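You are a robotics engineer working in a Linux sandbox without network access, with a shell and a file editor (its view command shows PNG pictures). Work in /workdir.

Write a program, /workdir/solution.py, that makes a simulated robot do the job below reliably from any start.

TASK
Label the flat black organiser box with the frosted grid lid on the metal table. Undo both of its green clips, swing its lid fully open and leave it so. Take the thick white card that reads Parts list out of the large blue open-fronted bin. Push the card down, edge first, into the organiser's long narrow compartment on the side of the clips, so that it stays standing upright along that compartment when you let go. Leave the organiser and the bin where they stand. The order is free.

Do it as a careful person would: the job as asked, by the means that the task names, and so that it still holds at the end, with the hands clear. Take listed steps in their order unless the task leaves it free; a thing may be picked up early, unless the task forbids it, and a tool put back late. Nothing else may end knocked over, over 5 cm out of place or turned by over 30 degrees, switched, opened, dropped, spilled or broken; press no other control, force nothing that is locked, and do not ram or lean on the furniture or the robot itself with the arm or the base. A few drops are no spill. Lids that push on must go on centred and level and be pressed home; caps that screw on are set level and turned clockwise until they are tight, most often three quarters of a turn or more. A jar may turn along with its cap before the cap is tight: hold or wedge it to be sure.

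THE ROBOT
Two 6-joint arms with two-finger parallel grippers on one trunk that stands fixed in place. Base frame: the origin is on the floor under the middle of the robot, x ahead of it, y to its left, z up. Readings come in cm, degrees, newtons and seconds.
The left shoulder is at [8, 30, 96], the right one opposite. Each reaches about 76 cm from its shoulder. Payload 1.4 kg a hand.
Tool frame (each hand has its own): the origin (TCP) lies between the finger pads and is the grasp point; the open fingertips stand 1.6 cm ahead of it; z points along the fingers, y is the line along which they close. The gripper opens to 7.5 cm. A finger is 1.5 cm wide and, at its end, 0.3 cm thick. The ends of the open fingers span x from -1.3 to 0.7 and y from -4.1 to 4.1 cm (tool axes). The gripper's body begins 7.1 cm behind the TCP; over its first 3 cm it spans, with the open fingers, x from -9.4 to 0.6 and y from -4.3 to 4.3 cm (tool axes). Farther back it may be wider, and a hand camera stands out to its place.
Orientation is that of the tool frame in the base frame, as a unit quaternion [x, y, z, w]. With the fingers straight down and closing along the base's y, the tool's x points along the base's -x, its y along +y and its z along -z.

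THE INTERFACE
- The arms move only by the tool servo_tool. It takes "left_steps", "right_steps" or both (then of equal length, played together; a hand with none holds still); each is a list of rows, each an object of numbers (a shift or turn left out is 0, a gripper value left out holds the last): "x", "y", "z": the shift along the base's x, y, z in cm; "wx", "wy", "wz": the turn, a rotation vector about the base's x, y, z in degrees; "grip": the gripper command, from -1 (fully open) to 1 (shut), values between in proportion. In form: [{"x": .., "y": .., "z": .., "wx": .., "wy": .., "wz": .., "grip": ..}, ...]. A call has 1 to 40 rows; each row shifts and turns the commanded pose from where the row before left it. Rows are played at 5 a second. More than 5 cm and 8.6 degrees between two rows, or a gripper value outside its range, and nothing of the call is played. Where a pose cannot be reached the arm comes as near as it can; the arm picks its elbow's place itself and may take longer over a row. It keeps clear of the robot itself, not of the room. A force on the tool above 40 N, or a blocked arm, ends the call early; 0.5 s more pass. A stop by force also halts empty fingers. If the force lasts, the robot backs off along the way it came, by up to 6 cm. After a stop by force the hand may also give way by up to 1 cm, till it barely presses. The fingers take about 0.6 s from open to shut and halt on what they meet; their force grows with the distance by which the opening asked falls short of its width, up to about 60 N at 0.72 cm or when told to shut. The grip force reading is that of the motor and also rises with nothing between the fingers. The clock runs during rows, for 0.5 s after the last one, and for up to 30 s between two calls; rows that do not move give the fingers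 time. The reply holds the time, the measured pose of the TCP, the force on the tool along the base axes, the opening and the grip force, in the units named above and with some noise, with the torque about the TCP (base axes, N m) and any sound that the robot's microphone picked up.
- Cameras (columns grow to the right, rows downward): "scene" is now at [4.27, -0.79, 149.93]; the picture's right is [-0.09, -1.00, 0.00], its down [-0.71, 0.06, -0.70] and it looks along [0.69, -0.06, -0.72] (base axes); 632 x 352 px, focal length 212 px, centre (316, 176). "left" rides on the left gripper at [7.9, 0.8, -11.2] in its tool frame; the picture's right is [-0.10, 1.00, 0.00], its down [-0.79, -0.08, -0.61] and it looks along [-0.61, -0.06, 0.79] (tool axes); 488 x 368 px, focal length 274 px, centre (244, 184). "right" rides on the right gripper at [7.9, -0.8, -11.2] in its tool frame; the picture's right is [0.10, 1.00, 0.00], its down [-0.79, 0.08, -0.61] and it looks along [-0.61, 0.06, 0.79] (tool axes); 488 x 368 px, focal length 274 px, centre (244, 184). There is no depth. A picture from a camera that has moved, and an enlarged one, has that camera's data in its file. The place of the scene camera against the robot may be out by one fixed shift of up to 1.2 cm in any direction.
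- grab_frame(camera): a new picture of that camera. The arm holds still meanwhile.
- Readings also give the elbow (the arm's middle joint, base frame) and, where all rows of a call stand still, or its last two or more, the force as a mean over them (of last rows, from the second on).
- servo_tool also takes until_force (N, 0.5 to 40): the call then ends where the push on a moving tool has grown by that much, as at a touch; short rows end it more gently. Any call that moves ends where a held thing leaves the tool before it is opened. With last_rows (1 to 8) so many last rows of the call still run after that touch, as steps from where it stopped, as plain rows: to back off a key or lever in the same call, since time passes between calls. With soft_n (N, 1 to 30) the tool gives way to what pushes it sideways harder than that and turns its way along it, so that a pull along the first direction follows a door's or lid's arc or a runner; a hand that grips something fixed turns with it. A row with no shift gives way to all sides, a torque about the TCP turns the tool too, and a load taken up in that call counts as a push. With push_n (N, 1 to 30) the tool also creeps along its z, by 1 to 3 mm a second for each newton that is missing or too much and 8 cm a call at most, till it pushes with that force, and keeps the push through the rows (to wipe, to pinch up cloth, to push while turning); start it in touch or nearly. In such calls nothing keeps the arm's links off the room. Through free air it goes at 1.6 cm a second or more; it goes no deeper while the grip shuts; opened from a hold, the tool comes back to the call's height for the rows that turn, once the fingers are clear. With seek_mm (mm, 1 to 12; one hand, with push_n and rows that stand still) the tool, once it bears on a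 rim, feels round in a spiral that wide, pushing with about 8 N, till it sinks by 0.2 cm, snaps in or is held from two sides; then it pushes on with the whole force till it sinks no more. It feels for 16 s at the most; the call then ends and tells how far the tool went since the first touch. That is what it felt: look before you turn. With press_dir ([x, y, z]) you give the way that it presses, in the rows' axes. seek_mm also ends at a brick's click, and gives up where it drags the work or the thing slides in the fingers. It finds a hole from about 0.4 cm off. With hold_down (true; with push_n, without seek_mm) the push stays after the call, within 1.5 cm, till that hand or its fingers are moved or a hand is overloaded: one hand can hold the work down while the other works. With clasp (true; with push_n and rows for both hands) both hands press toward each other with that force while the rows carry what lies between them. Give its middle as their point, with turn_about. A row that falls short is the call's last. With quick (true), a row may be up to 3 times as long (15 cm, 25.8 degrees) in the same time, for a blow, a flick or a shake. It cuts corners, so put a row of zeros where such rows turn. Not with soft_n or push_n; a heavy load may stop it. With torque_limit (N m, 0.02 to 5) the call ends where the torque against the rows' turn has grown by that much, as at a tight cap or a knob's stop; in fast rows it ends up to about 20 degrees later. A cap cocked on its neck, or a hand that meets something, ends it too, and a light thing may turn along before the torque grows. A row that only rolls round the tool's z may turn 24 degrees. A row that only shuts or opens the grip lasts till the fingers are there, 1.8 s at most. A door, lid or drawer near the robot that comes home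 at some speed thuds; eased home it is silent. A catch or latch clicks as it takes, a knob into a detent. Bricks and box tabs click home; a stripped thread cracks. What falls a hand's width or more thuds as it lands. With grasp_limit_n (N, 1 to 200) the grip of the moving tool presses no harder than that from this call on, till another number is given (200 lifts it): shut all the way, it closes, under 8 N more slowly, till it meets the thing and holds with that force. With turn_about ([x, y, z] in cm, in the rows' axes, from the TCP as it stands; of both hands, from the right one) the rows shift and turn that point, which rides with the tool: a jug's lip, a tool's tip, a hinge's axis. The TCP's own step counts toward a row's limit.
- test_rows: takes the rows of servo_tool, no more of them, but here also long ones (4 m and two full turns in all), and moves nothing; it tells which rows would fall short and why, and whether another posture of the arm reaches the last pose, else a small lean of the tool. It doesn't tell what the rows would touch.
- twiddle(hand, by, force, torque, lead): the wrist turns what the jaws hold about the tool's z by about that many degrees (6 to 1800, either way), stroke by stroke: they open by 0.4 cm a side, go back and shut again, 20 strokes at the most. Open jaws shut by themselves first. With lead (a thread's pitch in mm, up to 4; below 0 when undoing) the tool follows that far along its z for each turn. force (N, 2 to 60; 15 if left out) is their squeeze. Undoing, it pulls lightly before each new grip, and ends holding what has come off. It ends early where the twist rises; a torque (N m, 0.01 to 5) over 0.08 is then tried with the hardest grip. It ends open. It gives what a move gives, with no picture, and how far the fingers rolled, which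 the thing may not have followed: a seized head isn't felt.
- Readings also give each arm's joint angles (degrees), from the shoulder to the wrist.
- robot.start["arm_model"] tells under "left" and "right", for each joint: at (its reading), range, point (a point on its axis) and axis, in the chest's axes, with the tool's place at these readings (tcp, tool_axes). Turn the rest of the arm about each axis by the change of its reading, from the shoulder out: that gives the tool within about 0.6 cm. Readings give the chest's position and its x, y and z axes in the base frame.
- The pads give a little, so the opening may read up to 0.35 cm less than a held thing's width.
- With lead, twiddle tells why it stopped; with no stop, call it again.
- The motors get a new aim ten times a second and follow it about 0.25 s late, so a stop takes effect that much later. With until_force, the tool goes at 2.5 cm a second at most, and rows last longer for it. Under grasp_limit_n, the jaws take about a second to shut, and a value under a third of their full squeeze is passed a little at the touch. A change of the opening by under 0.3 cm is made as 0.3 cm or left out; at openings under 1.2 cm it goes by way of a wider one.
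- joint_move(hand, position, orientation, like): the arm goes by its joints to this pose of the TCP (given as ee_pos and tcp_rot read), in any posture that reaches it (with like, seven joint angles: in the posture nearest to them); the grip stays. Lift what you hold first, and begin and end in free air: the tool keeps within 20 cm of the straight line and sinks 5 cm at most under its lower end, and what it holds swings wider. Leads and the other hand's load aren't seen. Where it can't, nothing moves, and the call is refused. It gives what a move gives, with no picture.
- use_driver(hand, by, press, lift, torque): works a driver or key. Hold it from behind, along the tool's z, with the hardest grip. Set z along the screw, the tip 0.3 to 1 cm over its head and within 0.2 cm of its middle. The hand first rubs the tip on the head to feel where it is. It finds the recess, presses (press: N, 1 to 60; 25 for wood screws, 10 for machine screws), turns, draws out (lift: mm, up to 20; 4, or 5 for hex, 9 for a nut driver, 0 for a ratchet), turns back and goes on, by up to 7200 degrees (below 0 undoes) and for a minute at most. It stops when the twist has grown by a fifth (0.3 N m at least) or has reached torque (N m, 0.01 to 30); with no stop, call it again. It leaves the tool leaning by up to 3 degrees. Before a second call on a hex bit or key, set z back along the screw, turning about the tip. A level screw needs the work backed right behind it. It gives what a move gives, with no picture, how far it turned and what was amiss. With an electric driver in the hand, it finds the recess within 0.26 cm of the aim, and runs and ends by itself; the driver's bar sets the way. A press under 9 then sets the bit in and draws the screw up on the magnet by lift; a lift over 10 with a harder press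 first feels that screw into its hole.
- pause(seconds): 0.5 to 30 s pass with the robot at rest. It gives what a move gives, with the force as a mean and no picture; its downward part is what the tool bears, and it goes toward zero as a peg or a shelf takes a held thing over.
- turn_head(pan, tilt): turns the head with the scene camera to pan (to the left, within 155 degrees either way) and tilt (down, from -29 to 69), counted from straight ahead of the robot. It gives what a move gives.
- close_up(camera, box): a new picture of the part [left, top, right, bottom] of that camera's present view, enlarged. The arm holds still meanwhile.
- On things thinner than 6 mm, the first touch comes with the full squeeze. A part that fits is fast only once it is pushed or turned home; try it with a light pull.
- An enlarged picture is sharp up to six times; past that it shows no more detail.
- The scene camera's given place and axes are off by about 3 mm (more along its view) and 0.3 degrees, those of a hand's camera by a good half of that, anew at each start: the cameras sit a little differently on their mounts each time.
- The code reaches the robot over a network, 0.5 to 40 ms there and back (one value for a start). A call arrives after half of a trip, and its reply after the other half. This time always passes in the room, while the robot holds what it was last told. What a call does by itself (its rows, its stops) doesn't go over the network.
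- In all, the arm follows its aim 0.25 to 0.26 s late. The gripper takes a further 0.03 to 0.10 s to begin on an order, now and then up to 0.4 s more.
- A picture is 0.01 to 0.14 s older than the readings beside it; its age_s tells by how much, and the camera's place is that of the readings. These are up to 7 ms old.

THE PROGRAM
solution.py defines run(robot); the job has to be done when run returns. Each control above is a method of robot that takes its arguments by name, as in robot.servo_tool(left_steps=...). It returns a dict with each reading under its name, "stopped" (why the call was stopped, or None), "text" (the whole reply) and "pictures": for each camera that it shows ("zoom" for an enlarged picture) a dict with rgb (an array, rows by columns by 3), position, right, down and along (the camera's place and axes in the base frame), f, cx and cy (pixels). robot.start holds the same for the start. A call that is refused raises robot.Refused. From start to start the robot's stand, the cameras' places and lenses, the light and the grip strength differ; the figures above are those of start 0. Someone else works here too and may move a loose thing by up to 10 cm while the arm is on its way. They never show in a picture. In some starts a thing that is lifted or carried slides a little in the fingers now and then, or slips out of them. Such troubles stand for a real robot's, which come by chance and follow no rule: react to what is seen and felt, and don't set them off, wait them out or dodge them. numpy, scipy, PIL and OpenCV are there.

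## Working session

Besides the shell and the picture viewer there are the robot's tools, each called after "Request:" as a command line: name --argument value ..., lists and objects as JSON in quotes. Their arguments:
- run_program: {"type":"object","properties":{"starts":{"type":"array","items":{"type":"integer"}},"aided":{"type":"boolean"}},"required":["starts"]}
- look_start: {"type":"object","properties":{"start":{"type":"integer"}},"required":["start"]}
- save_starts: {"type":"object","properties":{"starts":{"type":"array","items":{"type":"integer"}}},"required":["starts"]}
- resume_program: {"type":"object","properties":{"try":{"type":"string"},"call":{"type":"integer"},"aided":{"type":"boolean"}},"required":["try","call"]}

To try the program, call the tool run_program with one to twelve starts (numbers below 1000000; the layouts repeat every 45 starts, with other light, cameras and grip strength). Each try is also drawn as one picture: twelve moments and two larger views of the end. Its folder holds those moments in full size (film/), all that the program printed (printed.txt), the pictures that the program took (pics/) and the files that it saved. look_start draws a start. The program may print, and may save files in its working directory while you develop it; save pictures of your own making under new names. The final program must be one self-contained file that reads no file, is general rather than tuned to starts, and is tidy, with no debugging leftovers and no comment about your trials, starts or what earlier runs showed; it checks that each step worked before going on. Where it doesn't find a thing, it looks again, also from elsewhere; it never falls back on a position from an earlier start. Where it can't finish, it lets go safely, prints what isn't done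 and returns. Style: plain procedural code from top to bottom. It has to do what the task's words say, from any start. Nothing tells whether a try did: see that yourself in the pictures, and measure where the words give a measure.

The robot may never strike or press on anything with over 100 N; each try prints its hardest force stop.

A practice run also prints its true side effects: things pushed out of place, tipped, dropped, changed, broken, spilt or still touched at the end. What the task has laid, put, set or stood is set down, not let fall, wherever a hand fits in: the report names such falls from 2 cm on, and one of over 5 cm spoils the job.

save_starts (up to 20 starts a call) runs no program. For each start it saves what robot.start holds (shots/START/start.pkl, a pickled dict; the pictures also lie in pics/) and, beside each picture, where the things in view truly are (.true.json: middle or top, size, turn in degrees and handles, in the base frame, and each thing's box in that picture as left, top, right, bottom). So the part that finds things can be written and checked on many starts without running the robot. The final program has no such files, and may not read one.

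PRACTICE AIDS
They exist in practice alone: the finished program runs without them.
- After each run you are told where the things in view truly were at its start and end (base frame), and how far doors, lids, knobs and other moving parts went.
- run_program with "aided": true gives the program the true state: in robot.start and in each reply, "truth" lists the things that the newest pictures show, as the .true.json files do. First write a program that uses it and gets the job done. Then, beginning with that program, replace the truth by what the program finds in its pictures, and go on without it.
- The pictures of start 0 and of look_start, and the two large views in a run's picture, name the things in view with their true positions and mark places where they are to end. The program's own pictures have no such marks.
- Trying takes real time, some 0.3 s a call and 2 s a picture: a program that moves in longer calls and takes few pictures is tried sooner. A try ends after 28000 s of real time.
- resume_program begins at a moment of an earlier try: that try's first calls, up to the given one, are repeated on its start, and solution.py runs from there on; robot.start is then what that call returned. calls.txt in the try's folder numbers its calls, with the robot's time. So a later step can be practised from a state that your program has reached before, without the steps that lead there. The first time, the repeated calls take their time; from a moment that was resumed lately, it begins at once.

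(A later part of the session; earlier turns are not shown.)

```bash
cd /workdir && ls dev | head -100 && cat dev/sol.py
```

```text
cal.py
cal1.py
cal2.py
cliplast.py
dbg.py
e1.py
e2.py
e3.py
e4.py
e5.py
e6.py
e7.py
force_drop.py
force_fail.py
k2.py
k3.py
k4.py
k5.py
k6.py
k7.py
k8.py
kin.py
last.sh
lib.py
logs.py
mont.py
p1.py
parts.py
probe.py
slides.py
sol.py
sol_021.py
sol_027.py
sol_029.py
sol_044.py
sol_055.py
sol_060.py
sum.sh
sumc.sh
t1.py
t10.py
t2.py
t20.py
t21.py
t22.py
t23.py
t3.py
t30.py
t31.py
t32.py
t33.py
t34.py
t35.py
t36.py
t37.py
t38.py
t39.py
t4.py
t40.py
t41.py
t42.py
t5.py
t6.py
t7.py
t8.py
t9.py
vis.py
"""Undo the organiser's clips, swing its lid open and stand the "Parts list" card in it.

Lengths are in cm, angles in degrees. The organiser's own frame has its origin on the
table under its middle, x from the clips toward the hinge and z up.
"""
import itertools

import cv2
import numpy as np
from scipy.ndimage import gaussian_filter1d, map_coordinates
from scipy.optimize import least_squares
from scipy.spatial.transform import Rotation


# ---------------------------------------------------------------- geometry

def turned(x=0, y=0, z=0):
    return Rotation.from_rotvec([x, y, z], degrees=True).as_matrix()


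def turn_between(start, end):
    return Rotation.from_matrix(end @ start.T).as_rotvec(degrees=True)


def pointing(pitch, yaw=0, roll=0):
    """Tool axes with the fingers swung forward from straight down by pitch."""
    return turned(z=yaw) @ turned(y=-pitch) @ np.diag([-1.0, 1, -1]) @ turned(z=roll)


def cuboid(x, y, z):
    return np.array(list(itertools.product(x, y, z)), float)


def on(thing, points):
    """Points of a thing's own frame in the base frame."""
    return np.asarray(points, float) @ thing["axes"].T + thing["origin"]


def upright(x, y, z, yaw):
    return {"origin": np.array([x, y, z]), "axes": turned(z=yaw), "yaw": yaw}


EDGES = [(a, a | bit) for a in range(8) for bit in (1, 2, 4) if not a & bit]
CLIP_Y = (-8, 8)
CLIP_PIVOT = np.array([-7.8, 0, 2.5])
CLIP = np.array([cuboid((-8.95, -8.57), (-2, 2), (2.13, 2.87)),
                 cuboid((-8.95, -8.67), (-2, 2), (5.1, 6.4)),
                 cuboid((-8.95, -7.67), (-2, 2), (6.35, 6.53)),
                 cuboid((-8.95, -8.67), (-2, -1.29), (2.8, 5.2)),
                 cuboid((-8.95, -8.67), (1.29, 2), (2.8, 5.2)),
                 cuboid((-8.7, -7.7), (-2, -1.29), (2.13, 2.87)),
                 cuboid((-8.7, -7.7), (1.29, 2), (2.13, 2.87))])
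LID_PIVOT = np.array([7.4, 0, 5.3])
LID_GRID = np.vstack([np.linspace([x, -10, 0.55], [x, 10, 0.55], 30) for x in (-11.1, -7.4, -3.7)]
                     + [np.linspace([-13, y, 0.55], [-2, y, 0.55], 15) for y in 3.6 * np.arange(-2.5, 3)])
LID_CELLS = cuboid(3.7 * np.arange(-3.5, 0), 3.6 * np.arange(-2, 3), [0.55])
COMPARTMENT_X = -3.7
FLOOR_Z = 0.4
RIM_Z = 5.0
BIN = cuboid((-10.3, 10.3), (-11.55, 7.5), (0, 12.5))[None]

# The card's frame: origin in the middle of its lower edge, the lettered face toward -x.
CARD_EDGES = np.array([cuboid((-0.6, 0.6), (-7.5, 7.5), (16.45, 16.5)),
                       cuboid((-0.6, 0.6), (7.45, 7.5), (8, 16.5))])
LETTERS = np.array([[-0.6, y, z] for y, z in (
    (4.91, 11.48), (1.50, 10.61), (-0.77, 10.92), (-2.76, 10.99), (-5.07, 10.71),
    (3.01, 5.57), (1.55, 5.05), (1.56, 7.14), (-0.63, 5.04), (-2.90, 5.33))])
CARD_GRIP = np.array([0, 2.7, 14.8])
CARD_WEIGHT = 2.0
LIFT = 16


def clip_solids(box, angles):
    return on(box, np.concatenate([(CLIP - CLIP_PIVOT) @ turned(y=-angle).T + CLIP_PIVOT + [0, y, 0]
                                   for angle, y in zip(angles, CLIP_Y)]))


def on_lid(angle, points):
    """Points given from the hinge of the shut lid, in the organiser's frame."""
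    return np.asarray(points, float) @ turned(y=angle).T + LID_PIVOT


# ---------------------------------------------------------------- arms

SIDE = {"left": 1, "right": -1}
JOINT_STIFFNESS = np.array([80, 80, 80, 80, 10, 10, 10.0])
MOST_GIVE = 6.5
readings = {}


def tool(hand):
    return (np.array(readings[hand + "_ee_pos"]),
            Rotation.from_quat(readings[hand + "_tcp_rot"]).as_matrix())


def play(robot, hand, rows, **options):
    readings.update(robot.servo_tool(**{hand + "_steps": rows}, **options))
    if readings["stopped"]:
        raise RuntimeError(f"the {hand} hand was stopped: {readings['stopped']}")


def shift(robot, hand, by, turn=(0, 0, 0), step=3.0):
    count = int(max(np.linalg.norm(by) / step, np.linalg.norm(turn) / 7)) + 1
    row = dict(zip(("x", "y", "z", "wx", "wy", "wz"), (np.r_[by, turn] / count).tolist()))
    for first in range(0, count, 40):
        play(robot, hand, [row] * min(40, count - first))


def move(robot, hand, position, axes, passes=1, step=3.0):
    """Go to a pose; further passes take out what the soft joints leave of the error."""
    for _ in range(passes):
        now, now_axes = tool(hand)
        shift(robot, hand, position - now, turn_between(now_axes, axes), step)


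def grip(robot, hand, gap, force=200):
    play(robot, hand, [{"grip": 1 - gap / 3.75}], grasp_limit_n=force)


def posture(model, angles):
    """The tool's place and axes at these joint angles, and each joint's axis and a point on it."""
    turn, offset, axes, points = np.eye(3), np.zeros(3), [], []
    for axis, point, rest, angle in zip(np.array(model["axis"]), np.array(model["point"]), model["at"], angles):
        axes.append(turn @ axis)
        points.append(turn @ point + offset)
        joint = turned(*axis * (angle - rest))
        offset, turn = offset + turn @ (point - joint @ point), turn @ joint
    return turn @ model["tcp"] + offset, turn @ np.transpose(model["tool_axes"]), axes, points


def give_for(robot, hand, force):
    """Shift and turn of the command that make the soft arm push with this force at its tips.

    The push is cut down where the arm would lag so far that it counts as blocked.
    """
    model, angles = robot.start["arm_model"][hand], readings[hand + "_joint angles"]
    position, axes, joint_axes, joint_points = posture(model, angles)
    levers = np.cross(joint_axes, position + 1.6 * axes[:, 2] - joint_points)
    bend = levers @ force / 100 / JOINT_STIFFNESS
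    bend *= min(1, MOST_GIVE / np.linalg.norm(bend @ levers))
    bent, bent_axes, _, _ = posture(model, angles + np.degrees(bend))
    return bent - position, turn_between(axes, bent_axes)


def touch_down(robot, hand):
    """Lower the hand in short steps till it no longer follows them."""
    shift(robot, hand, [0, 0, -1.5], step=0.5)
    for height in tool(hand)[0][2] - 0.7 * np.arange(1, 12):
        shift(robot, hand, [0, 0, -0.7], step=0.4)
        if tool(hand)[0][2] > height + 0.5:
            return
    raise RuntimeError(f"the {hand} hand touches nothing")


def pitch_to_reach(hand, position, least):
    """The farther from its shoulder a hand works, the flatter it has to point."""
    distance = np.hypot(position[0] - 8, position[1] - 30 * SIDE[hand])
    return float(np.clip(2.4 * (distance - 39), least, 65))


def park(robot, hand):
    home = np.array([27, 38 * SIDE[hand], 104.0])
    position, axes = tool(hand)
    if np.linalg.norm(position - home) < 3:
        return
    if position[0] > 33 and abs(position[1]) < 28:
        move(robot, hand, np.array([31, position[1], max(position[2], 102)]), axes)
    move(robot, hand, home, pointing(45))


# ---------------------------------------------------------------- pictures

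def picture(robot, camera):
    return robot.grab_frame(camera=camera)["pictures"][camera]


def scene_views(robot):
    """Scene pictures from one head pose after the other, for as long as more are wanted."""
    for pan, tilt in ((0, 50), (25, 55), (-25, 55), (0, 35)):
        if np.abs(np.subtract(readings["head pan, tilt"], (pan, tilt))).max() > 2:
            readings.update(robot.turn_head(pan=pan, tilt=tilt))
        yield picture(robot, "scene")


def close_up(robot, whole, points):
    """An enlarged scene picture that holds these points."""
    pixels = project(whole, points).reshape(-1, 2)
    size = np.array(whole["rgb"].shape[1::-1])
    half = size * np.clip((np.ptp(pixels, axis=0) / size).max(), 1 / 6, 1) / 2
    middle = np.clip((pixels.min(0) + pixels.max(0)) / 2, half, size - half)
    box = np.r_[middle - half, middle + half].round().astype(int).tolist()
    return robot.close_up(camera="scene", box=box)["pictures"]["zoom"]


def project(pic, points):
    seen = (points - pic["position"]) @ np.array([pic["right"], pic["down"], pic["along"]]).T
    return pic["f"] * seen[..., :2] / np.maximum(seen[..., 2:], 1) + [pic["cx"] - 0.5, pic["cy"] - 0.5]


def ray(pic, pixel):
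    across = (np.asarray(pixel) + 0.5 - [pic["cx"], pic["cy"]]) / pic["f"]
    return across @ np.array([pic["right"], pic["down"]]) + pic["along"]


def sample(image, pixels, order=1):
    return map_coordinates(image, [pixels[..., 1], pixels[..., 0]], order=order, mode="nearest")


def draw(pic, solids):
    mask = np.zeros(pic["rgb"].shape[:2], np.uint8)
    for corners in project(pic, solids):
        cv2.fillConvexPoly(mask, cv2.convexHull(np.round(corners * 16).astype(np.int32)), 1, shift=4)
    return mask


def colours(pic, blur=0.8):
    return cv2.split(cv2.GaussianBlur(pic["rgb"].astype(np.float32), (0, 0), blur))


def greenness(pic):
    red, green, blue = colours(pic, 0.1)
    return np.maximum(np.minimum(green - red, 4 * (green - blue) + 20), 0)


def green_mask(pic):
    red, green, blue = colours(pic)
    return ((green > 1.6 * red + 15) & (green > 1.05 * blue)).astype(np.uint8)


def blue_mask(pic):
    red, green, blue = colours(pic)
    return (blue > 1.7 * np.maximum(red, green) + 6).astype(np.uint8)


def blueness(pic):
    red, green, blue = colours(pic, 0.1)
    return 150 * np.maximum(blue - np.maximum(red, green), 0) / (blue + 20)


def whiteness(pic):
    return pic["rgb"].min(2).astype(np.float32)


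def white_in_bin(pic):
    """Whiteness inside the outline of the largest blue patch."""
    contours, _ = cv2.findContours(blue_mask(pic), cv2.RETR_EXTERNAL, cv2.CHAIN_APPROX_SIMPLE)
    inside = np.zeros(pic["rgb"].shape[:2], np.uint8)
    if contours:
        cv2.fillConvexPoly(inside, cv2.convexHull(max(contours, key=cv2.contourArea)), 1)
    return whiteness(pic) * cv2.erode(inside, np.ones((5, 5)))


def patches(mask, least, most=np.inf):
    """Middles of a mask's patches of this size, the largest first."""
    _, _, stats, middles = cv2.connectedComponentsWithStats(mask.astype(np.uint8))
    areas = stats[:, cv2.CC_STAT_AREA]
    return middles[[i for i in np.argsort(-areas) if i and least < areas[i] < most]]


def outline(pic, solids):
    """Points on the solids' silhouette: as blends of their corners, in pixels, and their normals."""
    corners = project(pic, solids).reshape(-1, 2)
    blends, normals = [np.zeros((0, len(corners)))], [np.zeros((0, 2))]
    for first, (a, b) in itertools.product(range(0, len(corners), 8), EDGES):
        along = corners[first + b] - corners[first + a]
        count = int(min(np.linalg.norm(along), 400) / 4)
        if count:
            blend = np.zeros((count, len(corners)))
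            blend[:, first + a] = (np.arange(count) + 0.5) / count
            blend[:, first + b] = 1 - blend[:, first + a]
            blends.append(blend)
            normals.append(np.tile([along[1], -along[0]] / np.linalg.norm(along), (count, 1)))
    blends, normals, mask = np.vstack(blends), np.vstack(normals), draw(pic, solids)
    pixels = project(pic, blends @ solids.reshape(-1, 3))
    outward = sample(mask, pixels - 1.6 * normals, 0).astype(int) - sample(mask, pixels + 1.6 * normals, 0)
    keep = (outward != 0) & (pixels > 3).all(1) & (pixels < np.array(mask.shape[::-1]) - 4).all(1)
    return blends[keep], pixels[keep], (normals * outward[:, None])[keep]


def fit(pic, image, model, guess, spread, start=None, reaches=(20, 14, 10, 7, 5, 3, 3)):
    """Tune a model's figures till its silhouette lies where the image falls off.

    Gives the figures and the share of the silhouette that found its edge.
    """
    figures = np.array(guess if start is None else start, float)
    prior = 1 / np.square(spread)
    for reach in reaches:
        blends, pixels, normals = outline(pic, model(figures))
        if len(pixels) < 20:
            return figures, 0.0
        offsets = np.arange(-reach, reach + 0.1, 0.25)
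        profiles = sample(image, pixels[:, None] + offsets[:, None] * normals[:, None])
        fall = -4 * gaussian_filter1d(profiles, 3, axis=1, order=1, mode="nearest")
        edges = pixels + offsets[np.argmax(fall * np.exp(-0.5 * (offsets / reach) ** 2), 1), None] * normals
        found = fall.max(1) > 4

        def misfit(values):
            return ((project(pic, blends @ model(values).reshape(-1, 3)) - edges) * normals).sum(1)[found]

        for _ in range(3):
            errors = misfit(figures)
            slopes = np.array([misfit(figures + nudge) - errors for nudge in 0.01 * np.eye(len(figures))]) / 0.01
            weighted = slopes * 0.25 / (1 + (4 * errors / reach) ** 2)
            figures -= np.linalg.solve(weighted @ slopes.T + np.diag(prior),
                                       weighted @ errors + prior * (figures - guess))
    return figures, (abs(misfit(figures)) < 1.2).sum() / len(pixels)


def contrast(pic, image, solids):
    """How much brighter the image is on the solids than round about them."""
    shape = draw(pic, solids)
    ring = cv2.dilate(shape, np.ones((15, 15), np.uint8)) - shape
    return cv2.mean(image, shape)[0] - cv2.mean(image, ring)[0] if ring.any() else 0


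def best_shift(pic, image, solids, reach, step):
    """The shift across the view at which the solids have the most contrast."""
    steps = np.arange(-reach, reach + step / 2, step)
    shifts = np.array(list(itertools.product(steps, steps))) @ [pic["right"], pic["down"]]
    return max(shifts, key=lambda by: contrast(pic, image, solids + by))


def overlap(pic, mask, solids):
    """How well the solids cover the mask round about them, from 0 to 1."""
    shape = draw(pic, solids)
    near = cv2.dilate(shape, np.ones((31, 31), np.uint8))
    return (shape & mask).sum() / max((shape | mask & near).sum(), 1)


# ---------------------------------------------------------------- finding things

def clip_pairs(pic):
    """Pairs of green spots that may be the clips, with the pose they suggest; darkest wall first."""
    pairs = []
    for spots in itertools.permutations(patches(cv2.dilate(green_mask(pic), np.ones((3, 3))), 25, 900), 2):
        right, left = [-way / way[2] for way in ray(pic, spots)]
        apart = left - right
        yaw = np.degrees(np.arctan2(-apart[0], apart[1]))
        middle = pic["position"] + (left + right) / 2 * np.ptp(CLIP_Y) / np.linalg.norm(apart)
        if abs(yaw) < 60 and 25 < middle[0] < 75 and abs(middle[1]) < 50 and 65 < middle[2] < 110:
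            pose = np.r_[middle - turned(z=yaw) @ [-9.2, 0, 3.8], yaw]
            wall = on(upright(*pose), np.linspace([-7.4, -5, 3], [-7.4, 5, 3], 11))
            pairs.append((np.median(sample(pic["rgb"].max(2), project(pic, wall))), spots, pose))
< truncated lines 412-560 >
...                key=lambda result: result[1])
    if share < 0.45 or np.linalg.norm(error[:3]) > 4 or np.linalg.norm(error[3:]) > 12:
        raise RuntimeError(f"the {hand} hand does not see its work where it was")
    return error[:3], turned(*error[3:])


def sight_clips(robot, hand, box):
    return sight(robot, hand, clip_solids(box, box["clips"]), greenness)


def confirm_card(robot, card):
    """Make sure that the left hand's camera shows the card's white edge where it was."""
    pic, edges = picture(robot, "left"), on(card, CARD_EDGES)
    image = white_in_bin(pic)
    if contrast(pic, image, edges + best_shift(pic, image, edges, 2.4, 0.3)) < 40:
        raise RuntimeError("the card is no longer where it was")


# ---------------------------------------------------------------- the clips

def grip_clip(robot, hand):
    """Hold the clip lightly, so that it can turn in the fingers; a short squeeze centres a hand that sticks."""
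    grip(robot, hand, 0, force=12)
    if readings[hand + "_finger_gap"] > 4.2:
        grip(robot, hand, 0, force=24)
        grip(robot, hand, 0, force=12)
    if not 3.4 < readings[hand + "_finger_gap"] < 4.5:
        raise RuntimeError("the fingers missed the clip")


def swing_clip(robot, hand, box, pivot, first, aim):
    """Pull the gripped clip from its first angle round to its stop, harder where its catch holds it.

    The aim is the place that the hand was last sent to.
    """
    start, start_axes = tool(hand)
    arm = np.array([-0.85, 0, 3.75])
    held = start_axes.T @ (pivot + box["axes"] @ turned(y=-first) @ arm - start)
    aim_axes, force, last = start_axes, 1.5, first
    for _ in range(30):
        position, axes = tool(hand)
        now = box["axes"].T @ (position + axes @ held - pivot)
        angle = np.degrees(np.arctan2(-now[0], now[2]) - np.arctan2(-arm[0], arm[2]))
        if angle > 84 or force > (3 if angle > 62 else 13):
            break
        force, last = (force + 1 if angle - last < 4 else 2), angle
        goal = min(angle + 8, 80)
        pull = box["axes"] @ turned(y=-angle - 12 if angle > 25 else 5) @ [-force, 0, 0]
        give, give_turn = give_for(robot, hand, pull)
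        axes = turned(*box["axes"][:, 1] * -0.3 * (goal - first)) @ start_axes
        position = pivot + box["axes"] @ turned(y=-goal) @ arm - axes @ held + give
        axes = turned(*give_turn) @ axes
        shift(robot, hand, position - aim, turn_between(aim_axes, axes), step=0.6)
        aim, aim_axes = position, axes
    position, axes = tool(hand)
    shift(robot, hand, position - aim, turn_between(aim_axes, axes))


def clips_undone(box):
    return min(box["clips"]) > 67


def undo_clip(robot, box):
    """One hand holds the light box down by its lid while the other takes a shut clip by its sides."""
    first, y = min(zip(box["clips"], CLIP_Y))
    side = np.sign(y)
    hand, holder = ("left", "right") if side > 0 else ("right", "left")
    rest = on(box, [-3, -3.5 * side, 6.1])
    holding = pointing(pitch_to_reach(holder, rest, 22), box["yaw"] + 35 * side)
    rest = rest - holding @ [0.3, 0, 1.6]
    pivot = on(box, CLIP_PIVOT + [0, y, 0])
    top = pivot + box["axes"] @ turned(y=-first) @ [-0.5, 0, 3.55]
    working = pointing(pitch_to_reach(hand, top, 35), box["yaw"])
    deeper = np.clip((first - 15) / 25, 0, 1)  # a half-open clip points at the fingers and offers less to hold
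    top = top + (deeper - 1.6) * working[:, 2]

    grip(robot, holder, 0)
    move(robot, holder, on(box, [-16, -8 * side, 16]), holding)
    move(robot, holder, rest + [0, 0, 5], holding, passes=2)
    grip(robot, hand, 7.5)
    move(robot, hand, on(box, [-18, 1.5 * y, 14]), working)
    move(robot, hand, on(box, [-12.5, y, 9]), working, passes=2)
    sight_clips(robot, hand, box)

    touch_down(robot, holder)
    press, press_turn = give_for(robot, holder, [0, 0, -12])
    try:
        shift(robot, holder, press, press_turn, step=0.5)
        off, tilt = sight_clips(robot, hand, box)
        grip(robot, hand, 5.6)
        move(robot, hand, top - off - 1.5 * working[:, 2], tilt.T @ working, passes=2)
        move(robot, hand, top - off, tilt.T @ working, step=0.5)
        short = top - off - tool(hand)[0]
        shift(robot, hand, short, step=0.5)
        grip_clip(robot, hand)
        swing_clip(robot, hand, box, pivot - off, first, top - off + short)
    finally:
        grip(robot, hand, 5.6)
        shift(robot, hand, box["axes"] @ [-3, 0, 5])
        shift(robot, holder, -press, -press_turn, step=1)
        shift(robot, holder, [0, 0, 5])


# ---------------------------------------------------------------- the lid

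def lid_open(box):
    return lid_angle(box) > 101


def swing_lid(robot, box):
    """Lift the lid's lip on the lower of two open fingers and carry it round to its stop."""
    angle = lid_angle(box)
    axes = pointing(75, box["yaw"], -90)
    finger = axes @ [-0.3, 3.75, 1.6]
    grip(robot, "right", 7.5)
    move(robot, "right", on(box, [-18, -2, 12]), pointing(60, box["yaw"], -60))
    off, tilt = np.zeros(3), np.eye(3)

    def finger_to(point, passes=1, step=1.0):
        move(robot, "right", on(box, point) - finger - off, tilt.T @ axes, passes, step)

    for x, y in ((-14.5, -4), (-11.5, -3)):
        finger_to([x, y, 3.8], passes=2, step=2)
        off, tilt = sight_clips(robot, "right", box)
    try:
        if angle < 15:
            finger_to([-9.2, -2, 4.1], passes=2)
            finger_to([-7.5, -2, 3.9], passes=2, step=0.5)
            shift(robot, "right", box["axes"] @ [0.3, 0, 3.6], step=0.5)
        else:
            finger_to(on_lid(max(angle - 20, 7), [-19, -2, -0.3]))
        for goal in np.linspace(max(angle - 20, 10), 107, 9):
            finger_to(on_lid(goal, [-13.3, -2, -0.3]))
    finally:
        shift(robot, "right", box["axes"] @ [-3, 0, 0.5], step=0.5)
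        shift(robot, "right", box["axes"] @ [-10, 0, 0])


# ---------------------------------------------------------------- the card

def holds_card():
    return 0.9 < readings["left_finger_gap"] < 1.35


def grip_card(robot, bin_, card):
    """Grip the card by its faces near its upper corner; gives its pose in the hand."""
    axes = card["axes"] @ pointing(80, -90)
    hold = on(card, CARD_GRIP)
    back = card["axes"][:, 1]
    grip(robot, "left", 7.5)
    move(robot, "left", hold + 15 * back + [0, 0, 8], pointing(40, card["yaw"] - 90))
    move(robot, "left", hold + 10 * back + [0, 0, 7], pointing(40, card["yaw"] - 90), passes=2)
    confirm_card(robot, card)
    move(robot, "left", hold + 8 * back + [0, 0, 1], axes, passes=2)
    off, tilt = sight(robot, "left", on(bin_, BIN), blueness)
    grip(robot, "left", 5.5)
    move(robot, "left", hold - off, tilt.T @ axes, passes=2, step=1.5)
    grip(robot, "left", 0)
    if not holds_card():
        let_go(robot)
        raise RuntimeError("the fingers do not hold the card alone")
    position, axes = tool("left")
    return {"origin": axes.T @ (card["origin"] - off - position), "axes": axes.T @ card["axes"]}


def open_gently(robot):
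    for gap in (1.8, 2.6, 7.5):
        if readings["left_finger_gap"] < gap - 0.3:
            grip(robot, "left", gap)


def let_go(robot):
    open_gently(robot)
    axes = tool("left")[1]
    shift(robot, "left", [0, 0, 8] - 2 * axes[:, 2], -10 * axes[:, 1], step=1.5)


def stance(box, card):
    """The card's foot, and its droop, lean and twist, in the organiser's frame."""
    return (box["axes"].T @ (card["origin"] - box["origin"]),
            box["axes"].T @ turn_between(box["axes"], card["axes"]))


def lean_of(box, card):
    return stance(box, card)[1][1]


def seated(box, card):
    """Whether the card's lower edge lies down in the compartment and along it, however the card leans."""
    foot, (droop, lean, twist) = stance(box, card)
    return (abs(foot[0] - COMPARTMENT_X) < 3.7 and abs(foot[1]) < 4.5 and -0.3 < foot[2] < 1.4 + abs(lean) / 50
            and abs(droop) < 4 and abs(twist) < 12)


def over_compartment(box, held):
    """The hand's pose that holds the card above the rim, tipped in its own plane to keep the elbow bent."""
    axes = box["axes"] @ turned(x=-10) @ held["axes"].T
    return on(box, [COMPARTMENT_X + 0.5, -1.5, RIM_Z + 3.5]) - axes @ held["origin"], axes


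def in_compartment(box, held):
    """The hand's pose that holds the card plumb, a little above the compartment's floor."""
    axes = box["axes"] @ held["axes"].T
    return on(box, [COMPARTMENT_X + 0.5, -0.5, FLOOR_Z + 1.5]) - axes @ held["origin"], axes


def way_to_organiser(box, held):
    """The hand's poses: straight up out of the bin, level across its wall, and down to over the compartment."""
    position, axes = tool("left")
    goal, goal_axes = over_compartment(box, held)
    halfway = np.r_[(position + goal)[:2] / 2, position[2] + LIFT]
    return [(position + [0, 0, 4], axes), (position + [0, 0, LIFT], axes),
            (halfway, turned(*turn_between(axes, goal_axes) / 2) @ axes), (goal, goal_axes)]


def see_held_card(robot, held):
    """Measure the organiser and the card in one picture; gives them and the card's pose in the hand."""
    position, axes = tool("left")
    for whole in scene_views(robot):
        box = see_organiser(robot, whole)
        card = box and read_card(box["view"], {"origin": position + axes @ held["origin"],
                                               "axes": axes @ held["axes"]})
        if card:
            return box, card, {"origin": axes.T @ (card["origin"] - position), "axes": axes.T @ card["axes"]}
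    raise RuntimeError("the card is not seen over the organiser")


def push_card_home(robot, held, depth):
    """Push the card to the floor and open the fingers; if it does not stand, take it up again."""
    press, press_turn = give_for(robot, "left", [0, 0, -CARD_WEIGHT])
    shift(robot, "left", press - [0, 0, depth], press_turn, step=0.3)
    box, card, _ = see_held_card(robot, held)
    foot, (_, lean, _) = stance(box, card)
    if abs(lean) < 2.2 and foot[2] < FLOOR_Z + 0.5:
        open_gently(robot)
        robot.pause(seconds=1)
        box, card, _ = see_held_card(robot, held)
        if seated(box, card) and abs(lean_of(box, card)) < 4:
            return True
        grip(robot, "left", 0)
    shift(robot, "left", [0, 0, depth] - press, -press_turn, step=0.5)
    return False


def stand_card(robot, held):
    """Lower the card into the compartment, plumb it, push it to the floor and let go once it stands."""
    for _ in range(10):
        box, card, held = see_held_card(robot, held)
        foot, (droop, lean, twist) = stance(box, card)
        aside = abs(foot[0] - COMPARTMENT_X)
        if foot[2] > RIM_Z - 1 and (aside > 2.5 or abs(foot[1]) > 4.5 or abs(twist) > 7):
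            move(robot, "left", *over_compartment(box, held), passes=2, step=1.5)
        elif foot[2] > RIM_Z - 1 or aside > 1.4 or abs(lean) > 1.2 or abs(droop) > 2 or abs(twist) > 4:
            move(robot, "left", *in_compartment(box, held), passes=2, step=1)
        elif push_card_home(robot, held, foot[2] - FLOOR_Z):
            return
    raise RuntimeError("the card would not stand")


def seated_card(box):
    """The card as it is seen in the compartment, upright or fallen back, or None."""
    for lean in (0, 55, 30):
        card = read_card(box["view"], {"origin": on(box, [COMPARTMENT_X - lean / 25, 0, FLOOR_Z]),
                                       "axes": box["axes"] @ turned(y=lean)})
        if card and seated(box, card):
            return card
    return None


def card_stands(box):
    card = seated_card(box)
    return card is not None and abs(lean_of(box, card)) < 6


def leans_back(robot):
    box = see_organiser(robot, picture(robot, "scene"))
    card = box and seated_card(box)
    return card is not None and lean_of(box, card) > 1


def raise_card(robot, box, card):
    """Reach under the edge of a card that has fallen back, and tip it forward on one finger till it stands."""
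    axes = pointing(78, box["yaw"] + 62, 60)
    finger = axes @ [-0.3, -3.75, 1.6]
    grip(robot, "right", 7.5)
    move(robot, "right", on(box, [-13, -14, 7]) - finger, axes, passes=2)
    off, tilt = sight_clips(robot, "right", box)

    def finger_to(y, lean, passes=1, step=1.0):
        point = card["origin"] + box["axes"] @ turned(y=lean) @ [1.4, y, 13.5]
        move(robot, "right", point - finger - off, tilt.T @ axes, passes, step)

    first = lean_of(box, card)
    finger_to(-14, first - 10, step=2)
    finger_to(-9, first, passes=2)
    try:
        finger_to(-5.7, first, passes=2, step=0.5)
        for lean in np.r_[np.linspace(first, min(first, 12), 5), 10:-1:-2]:
            finger_to(-5.7, lean, step=0.7)
            if lean < 10 and not leans_back(robot):
                break
    finally:
        shift(robot, "right", box["axes"] @ [1, 0, 0], step=0.5)
        shift(robot, "right", box["axes"] @ [-1, -6, 1], step=1.5)


def move_card(robot, box):
    """Take the card from the bin to the organiser; if that fails with it in the hand, put it back."""
    held = grip_card(robot, *find_bin_and_card(robot, box["origin"][2]))
    passed, way = [tool("left")], way_to_organiser(box, held)
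    try:
        sag, sag_turn = give_for(robot, "left", [0, 0, CARD_WEIGHT])
        shift(robot, "left", sag + [0, 0, 2], sag_turn, step=0.7)
        for pose in way:
            move(robot, "left", *pose, step=1.5)
            passed.append(pose)
        stand_card(robot, held)
    except (RuntimeError, robot.Refused):
        for pose in reversed(passed if holds_card() else []):
            move(robot, "left", *pose, passes=2, step=1.5)
        raise
    finally:
        let_go(robot)


def place_card(robot, box):
    card = seated_card(box)
    if card and lean_of(box, card) > 0:
        raise_card(robot, box, card)
    else:
        move_card(robot, box)


# ---------------------------------------------------------------- the job

def work_until(robot, done, step, tries):
    """Look, do a step and look again, until it is seen to be done."""
    for tries_left in range(tries, -1, -1):
        try:
            box = find_organiser(robot)
            if done(box):
                return
            if tries_left:
                step(robot, box)
        except (RuntimeError, robot.Refused) as trouble:
            print("Looking again:", trouble)
    raise RuntimeError("no tries are left")


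def run(robot):
    readings.update(robot.start)
    to_do = ["undo the clips", "open the lid", "stand the card in the organiser"]
    try:
        work_until(robot, clips_undone, undo_clip, tries=7)
        to_do.pop(0)
        work_until(robot, lid_open, swing_lid, tries=4)
        to_do.pop(0)
        work_until(robot, card_stands, place_card, tries=5)
        print("The clips are undone, the lid is open and the card stands in the organiser.")
    except RuntimeError as trouble:
        print(f"Not done: {', '.join(to_do)} ({trouble}).")
```

```bash
cd /workdir && sed -n 318,480p dev/sol.py
```

```text
    steps = np.arange(-reach, reach + step / 2, step)
    shifts = np.array(list(itertools.product(steps, steps))) @ [pic["right"], pic["down"]]
    return max(shifts, key=lambda by: contrast(pic, image, solids + by))


def overlap(pic, mask, solids):
    """How well the solids cover the mask round about them, from 0 to 1."""
    shape = draw(pic, solids)
    near = cv2.dilate(shape, np.ones((31, 31), np.uint8))
    return (shape & mask).sum() / max((shape | mask & near).sum(), 1)


# ---------------------------------------------------------------- finding things

def clip_pairs(pic):
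    """Pairs of green spots that may be the clips, with the pose they suggest; darkest wall first."""
    pairs = []
    for spots in itertools.permutations(patches(cv2.dilate(green_mask(pic), np.ones((3, 3))), 25, 900), 2):
        right, left = [-way / way[2] for way in ray(pic, spots)]
        apart = left - right
        yaw = np.degrees(np.arctan2(-apart[0], apart[1]))
        middle = pic["position"] + (left + right) / 2 * np.ptp(CLIP_Y) / np.linalg.norm(apart)
        if abs(yaw) < 60 and 25 < middle[0] < 75 and abs(middle[1]) < 50 and 65 < middle[2] < 110:
            pose = np.r_[middle - turned(z=yaw) @ [-9.2, 0, 3.8], yaw]
            wall = on(upright(*pose), np.linspace([-7.4, -5, 3], [-7.4, 5, 3], 11))
            pairs.append((np.median(sample(pic["rgb"].max(2), project(pic, wall))), spots, pose))
    return [pair[1:] for pair in sorted(pairs, key=lambda pair: pair[0])[:2]]


def fit_organiser(whole, spots, pose, pic):
    """Fit the clips in an enlarged picture, trying each of them shut, half open and undone."""
    def model(figures):
        return clip_solids(upright(*figures[:4]), figures[4:])

    def off_the_spots(trial, angles):
        return (project(whole, model(np.r_[trial, angles]).reshape(2, -1, 3).mean(1)) - spots).ravel()

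    mask, image, results = green_mask(pic), greenness(pic), []
    for angles in itertools.product((0, 36, 72), repeat=2):
        guess = np.r_[least_squares(off_the_spots, pose, args=(angles,)).x, angles]
        guess[:3] += best_shift(pic, image, model(guess), 1.5, 0.3)
        figures, _ = fit(pic, image, model, guess, [3, 3, 3, 10, 10, 10], reaches=(10, 10, 7, 7, 5, 5, 3, 3))
        results.append((overlap(pic, mask, model(figures)), figures))
    score, figures = max(results, key=lambda result: result[0])
    return {**upright(*figures[:4]), "clips": figures[4:], "view": pic} if score > 0.6 else None


def see_organiser(robot, whole):
    """The organiser as the scene camera shows it now, or None."""
    for spots, pose in clip_pairs(whole):
        surroundings = on(upright(*pose), cuboid((-12, 8), (-14, 14), (0, 27)))
        box = fit_organiser(whole, spots, pose, close_up(robot, whole, surroundings))
        if box:
            return box
    return None


def find_organiser(robot):
    """Take the hands out of the view, the nearer one first, and look for the organiser."""
    for hand in sorted(SIDE, key=lambda name: tool(name)[0][0]):
        park(robot, hand)
    for whole in scene_views(robot):
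        box = see_organiser(robot, whole)
        if box:
            return box
    raise RuntimeError("the organiser was not found")


def lid_angle(box):
    """The opening at which the picture's thin bright lines lie on the lid's grid and not in its cells."""
    pic = box["view"]
    lines = cv2.morphologyEx(cv2.GaussianBlur(whiteness(pic), (0, 0), 1), cv2.MORPH_TOPHAT, np.ones((11, 11)))
    lines = cv2.GaussianBlur(np.minimum(lines, 25), (0, 0), 1.5)

    def brightness(angle, points):
        return sample(lines, project(pic, on(box, on_lid(angle, points)))).mean()

    return max(range(112), key=lambda angle: brightness(angle, LID_GRID) - brightness(angle, LID_CELLS))


def fit_card_in_bin(pic, bin_):
    """Search the bin for the card's white top and near edge, then fit them."""
    line = np.vstack([np.linspace([0, -4, 16.5], [0, 7.5, 16.5], 20), np.linspace([0, 7.5, 16], [0, 7.5, 9], 10)])
    feet = on(bin_, cuboid(np.arange(-6, 6.1, 0.5), np.arange(-13, 11, 0.4), [FLOOR_Z]))[:, None]
    white, trials = cv2.GaussianBlur(white_in_bin(pic), (0, 0), 2), []
    for yaw in range(45, 136, 5):
        middle, left, right = [sample(white, project(pic, feet + (line + [x, 0, 0]) @ turned(z=yaw).T)).mean(1)
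                               for x in (0, 1.3, -1.3)]
        scores = middle - 0.6 * left - 0.3 * right
        trials.append((scores.max(), np.r_[feet[scores.argmax(), 0], yaw, 0]))
    score, guess = max(trials, key=lambda trial: trial[0])

    def card(figures):
        return {**upright(*figures[:4]), "axes": turned(z=figures[3]) @ turned(y=figures[4])}

    figures, share = fit(pic, whiteness(pic), lambda figures: on(card(figures), CARD_EDGES), guess,
                         [2, 2, 0.02, 8, 8], reaches=(8, 8, 6, 5, 3, 3))
    return card(figures) if score > 50 and share > 0.4 else None


def see_bin(robot, whole, table):
    """The large blue bin on a table of this height, or None."""
    for way in ray(whole, patches(blue_mask(whole), 800)):
        middle = whole["position"] + way * (table + 6 - whole["position"][2]) / way[2]
        if not (way[2] < 0 and 30 < middle[0] < 80 and abs(middle[1]) < 60):
            continue
        pic = close_up(robot, whole, middle + cuboid((-13, 13), (-16, 16), (-6, 10)))
        fits = [fit(pic, blueness(pic), lambda figures: on(upright(*figures), BIN), np.r_[middle[:2], table, yaw],
                    [5, 5, 0.02, 15], reaches=(40, 30, 20, 14, 10, 7, 5, 3)) for yaw in (-20, 0, 20)]
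        figures, share = max(fits, key=lambda result: result[1])
        if share > 0.4:
            return {**upright(*figures), "view": pic}
    return None


def find_bin_and_card(robot, table):
    for whole in scene_views(robot):
        bin_ = see_bin(robot, whole, table)
        card = bin_ and fit_card_in_bin(bin_["view"], bin_)
        if card:
            return bin_, card
    raise RuntimeError("no card was found standing in the bin")


def read_card(pic, expected):
    """The card's pose from the middles of its printed letters, or None if they are not seen."""
    grey = np.mean(colours(pic, 0.6), axis=0)
    paper = cv2.morphologyEx(grey, cv2.MORPH_CLOSE, np.ones((19, 19)))
    spots = patches((grey < 0.55 * paper) & (paper > 70), 10, 1500)
    middle = LETTERS.mean(0)
    spots = spots[np.linalg.norm(spots - project(pic, on(expected, middle)), axis=1) < 0.2 * pic["f"]]
    if len(spots) < 7:
        return None

    def card(change):
        axes = expected["axes"] @ turned(*change[3:])
        return {"origin": on(expected, middle) + change[:3] - axes @ middle, "axes": axes}

    def pair_up(pixels):
        distances = np.linalg.norm(pixels[..., None, :] - spots, axis=-1)
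        return spots[distances.argmin(-1)], distances.min(-1)

    trials = []
    for droop, lean in itertools.product(range(-32, 33, 4), (-12, -6, 0, 6, 12)):
        pixels = project(pic, on(card(np.r_[0, 0, 0, droop, lean, 0]), LETTERS))
        matches, distances = pair_up(pixels + (spots - pixels[[3, 8], None]).reshape(-1, 1, 2))
        costs = np.minimum(distances, 12).sum(1)
        trials.append((costs.min(), matches[costs.argmin()], distances[costs.argmin()]))
    _, matches, distances = min(trials, key=lambda trial: trial[0])
    change = np.zeros(6)
    for limit in (12, 4, 1.5):
        good = distances < limit
        if good.sum() < 7:
            return None
        change = least_squares(lambda trial: (project(pic, on(card(trial), LETTERS)) - matches)[good].ravel(),
                               change, loss="soft_l1", f_scale=0.5).x
        matches, distances = pair_up(project(pic, on(card(change), LETTERS)))
    return card(change)


def sight(robot, hand, solids, image_of):
    """Compare solids that the scene camera placed with the hand camera's view of them.
```

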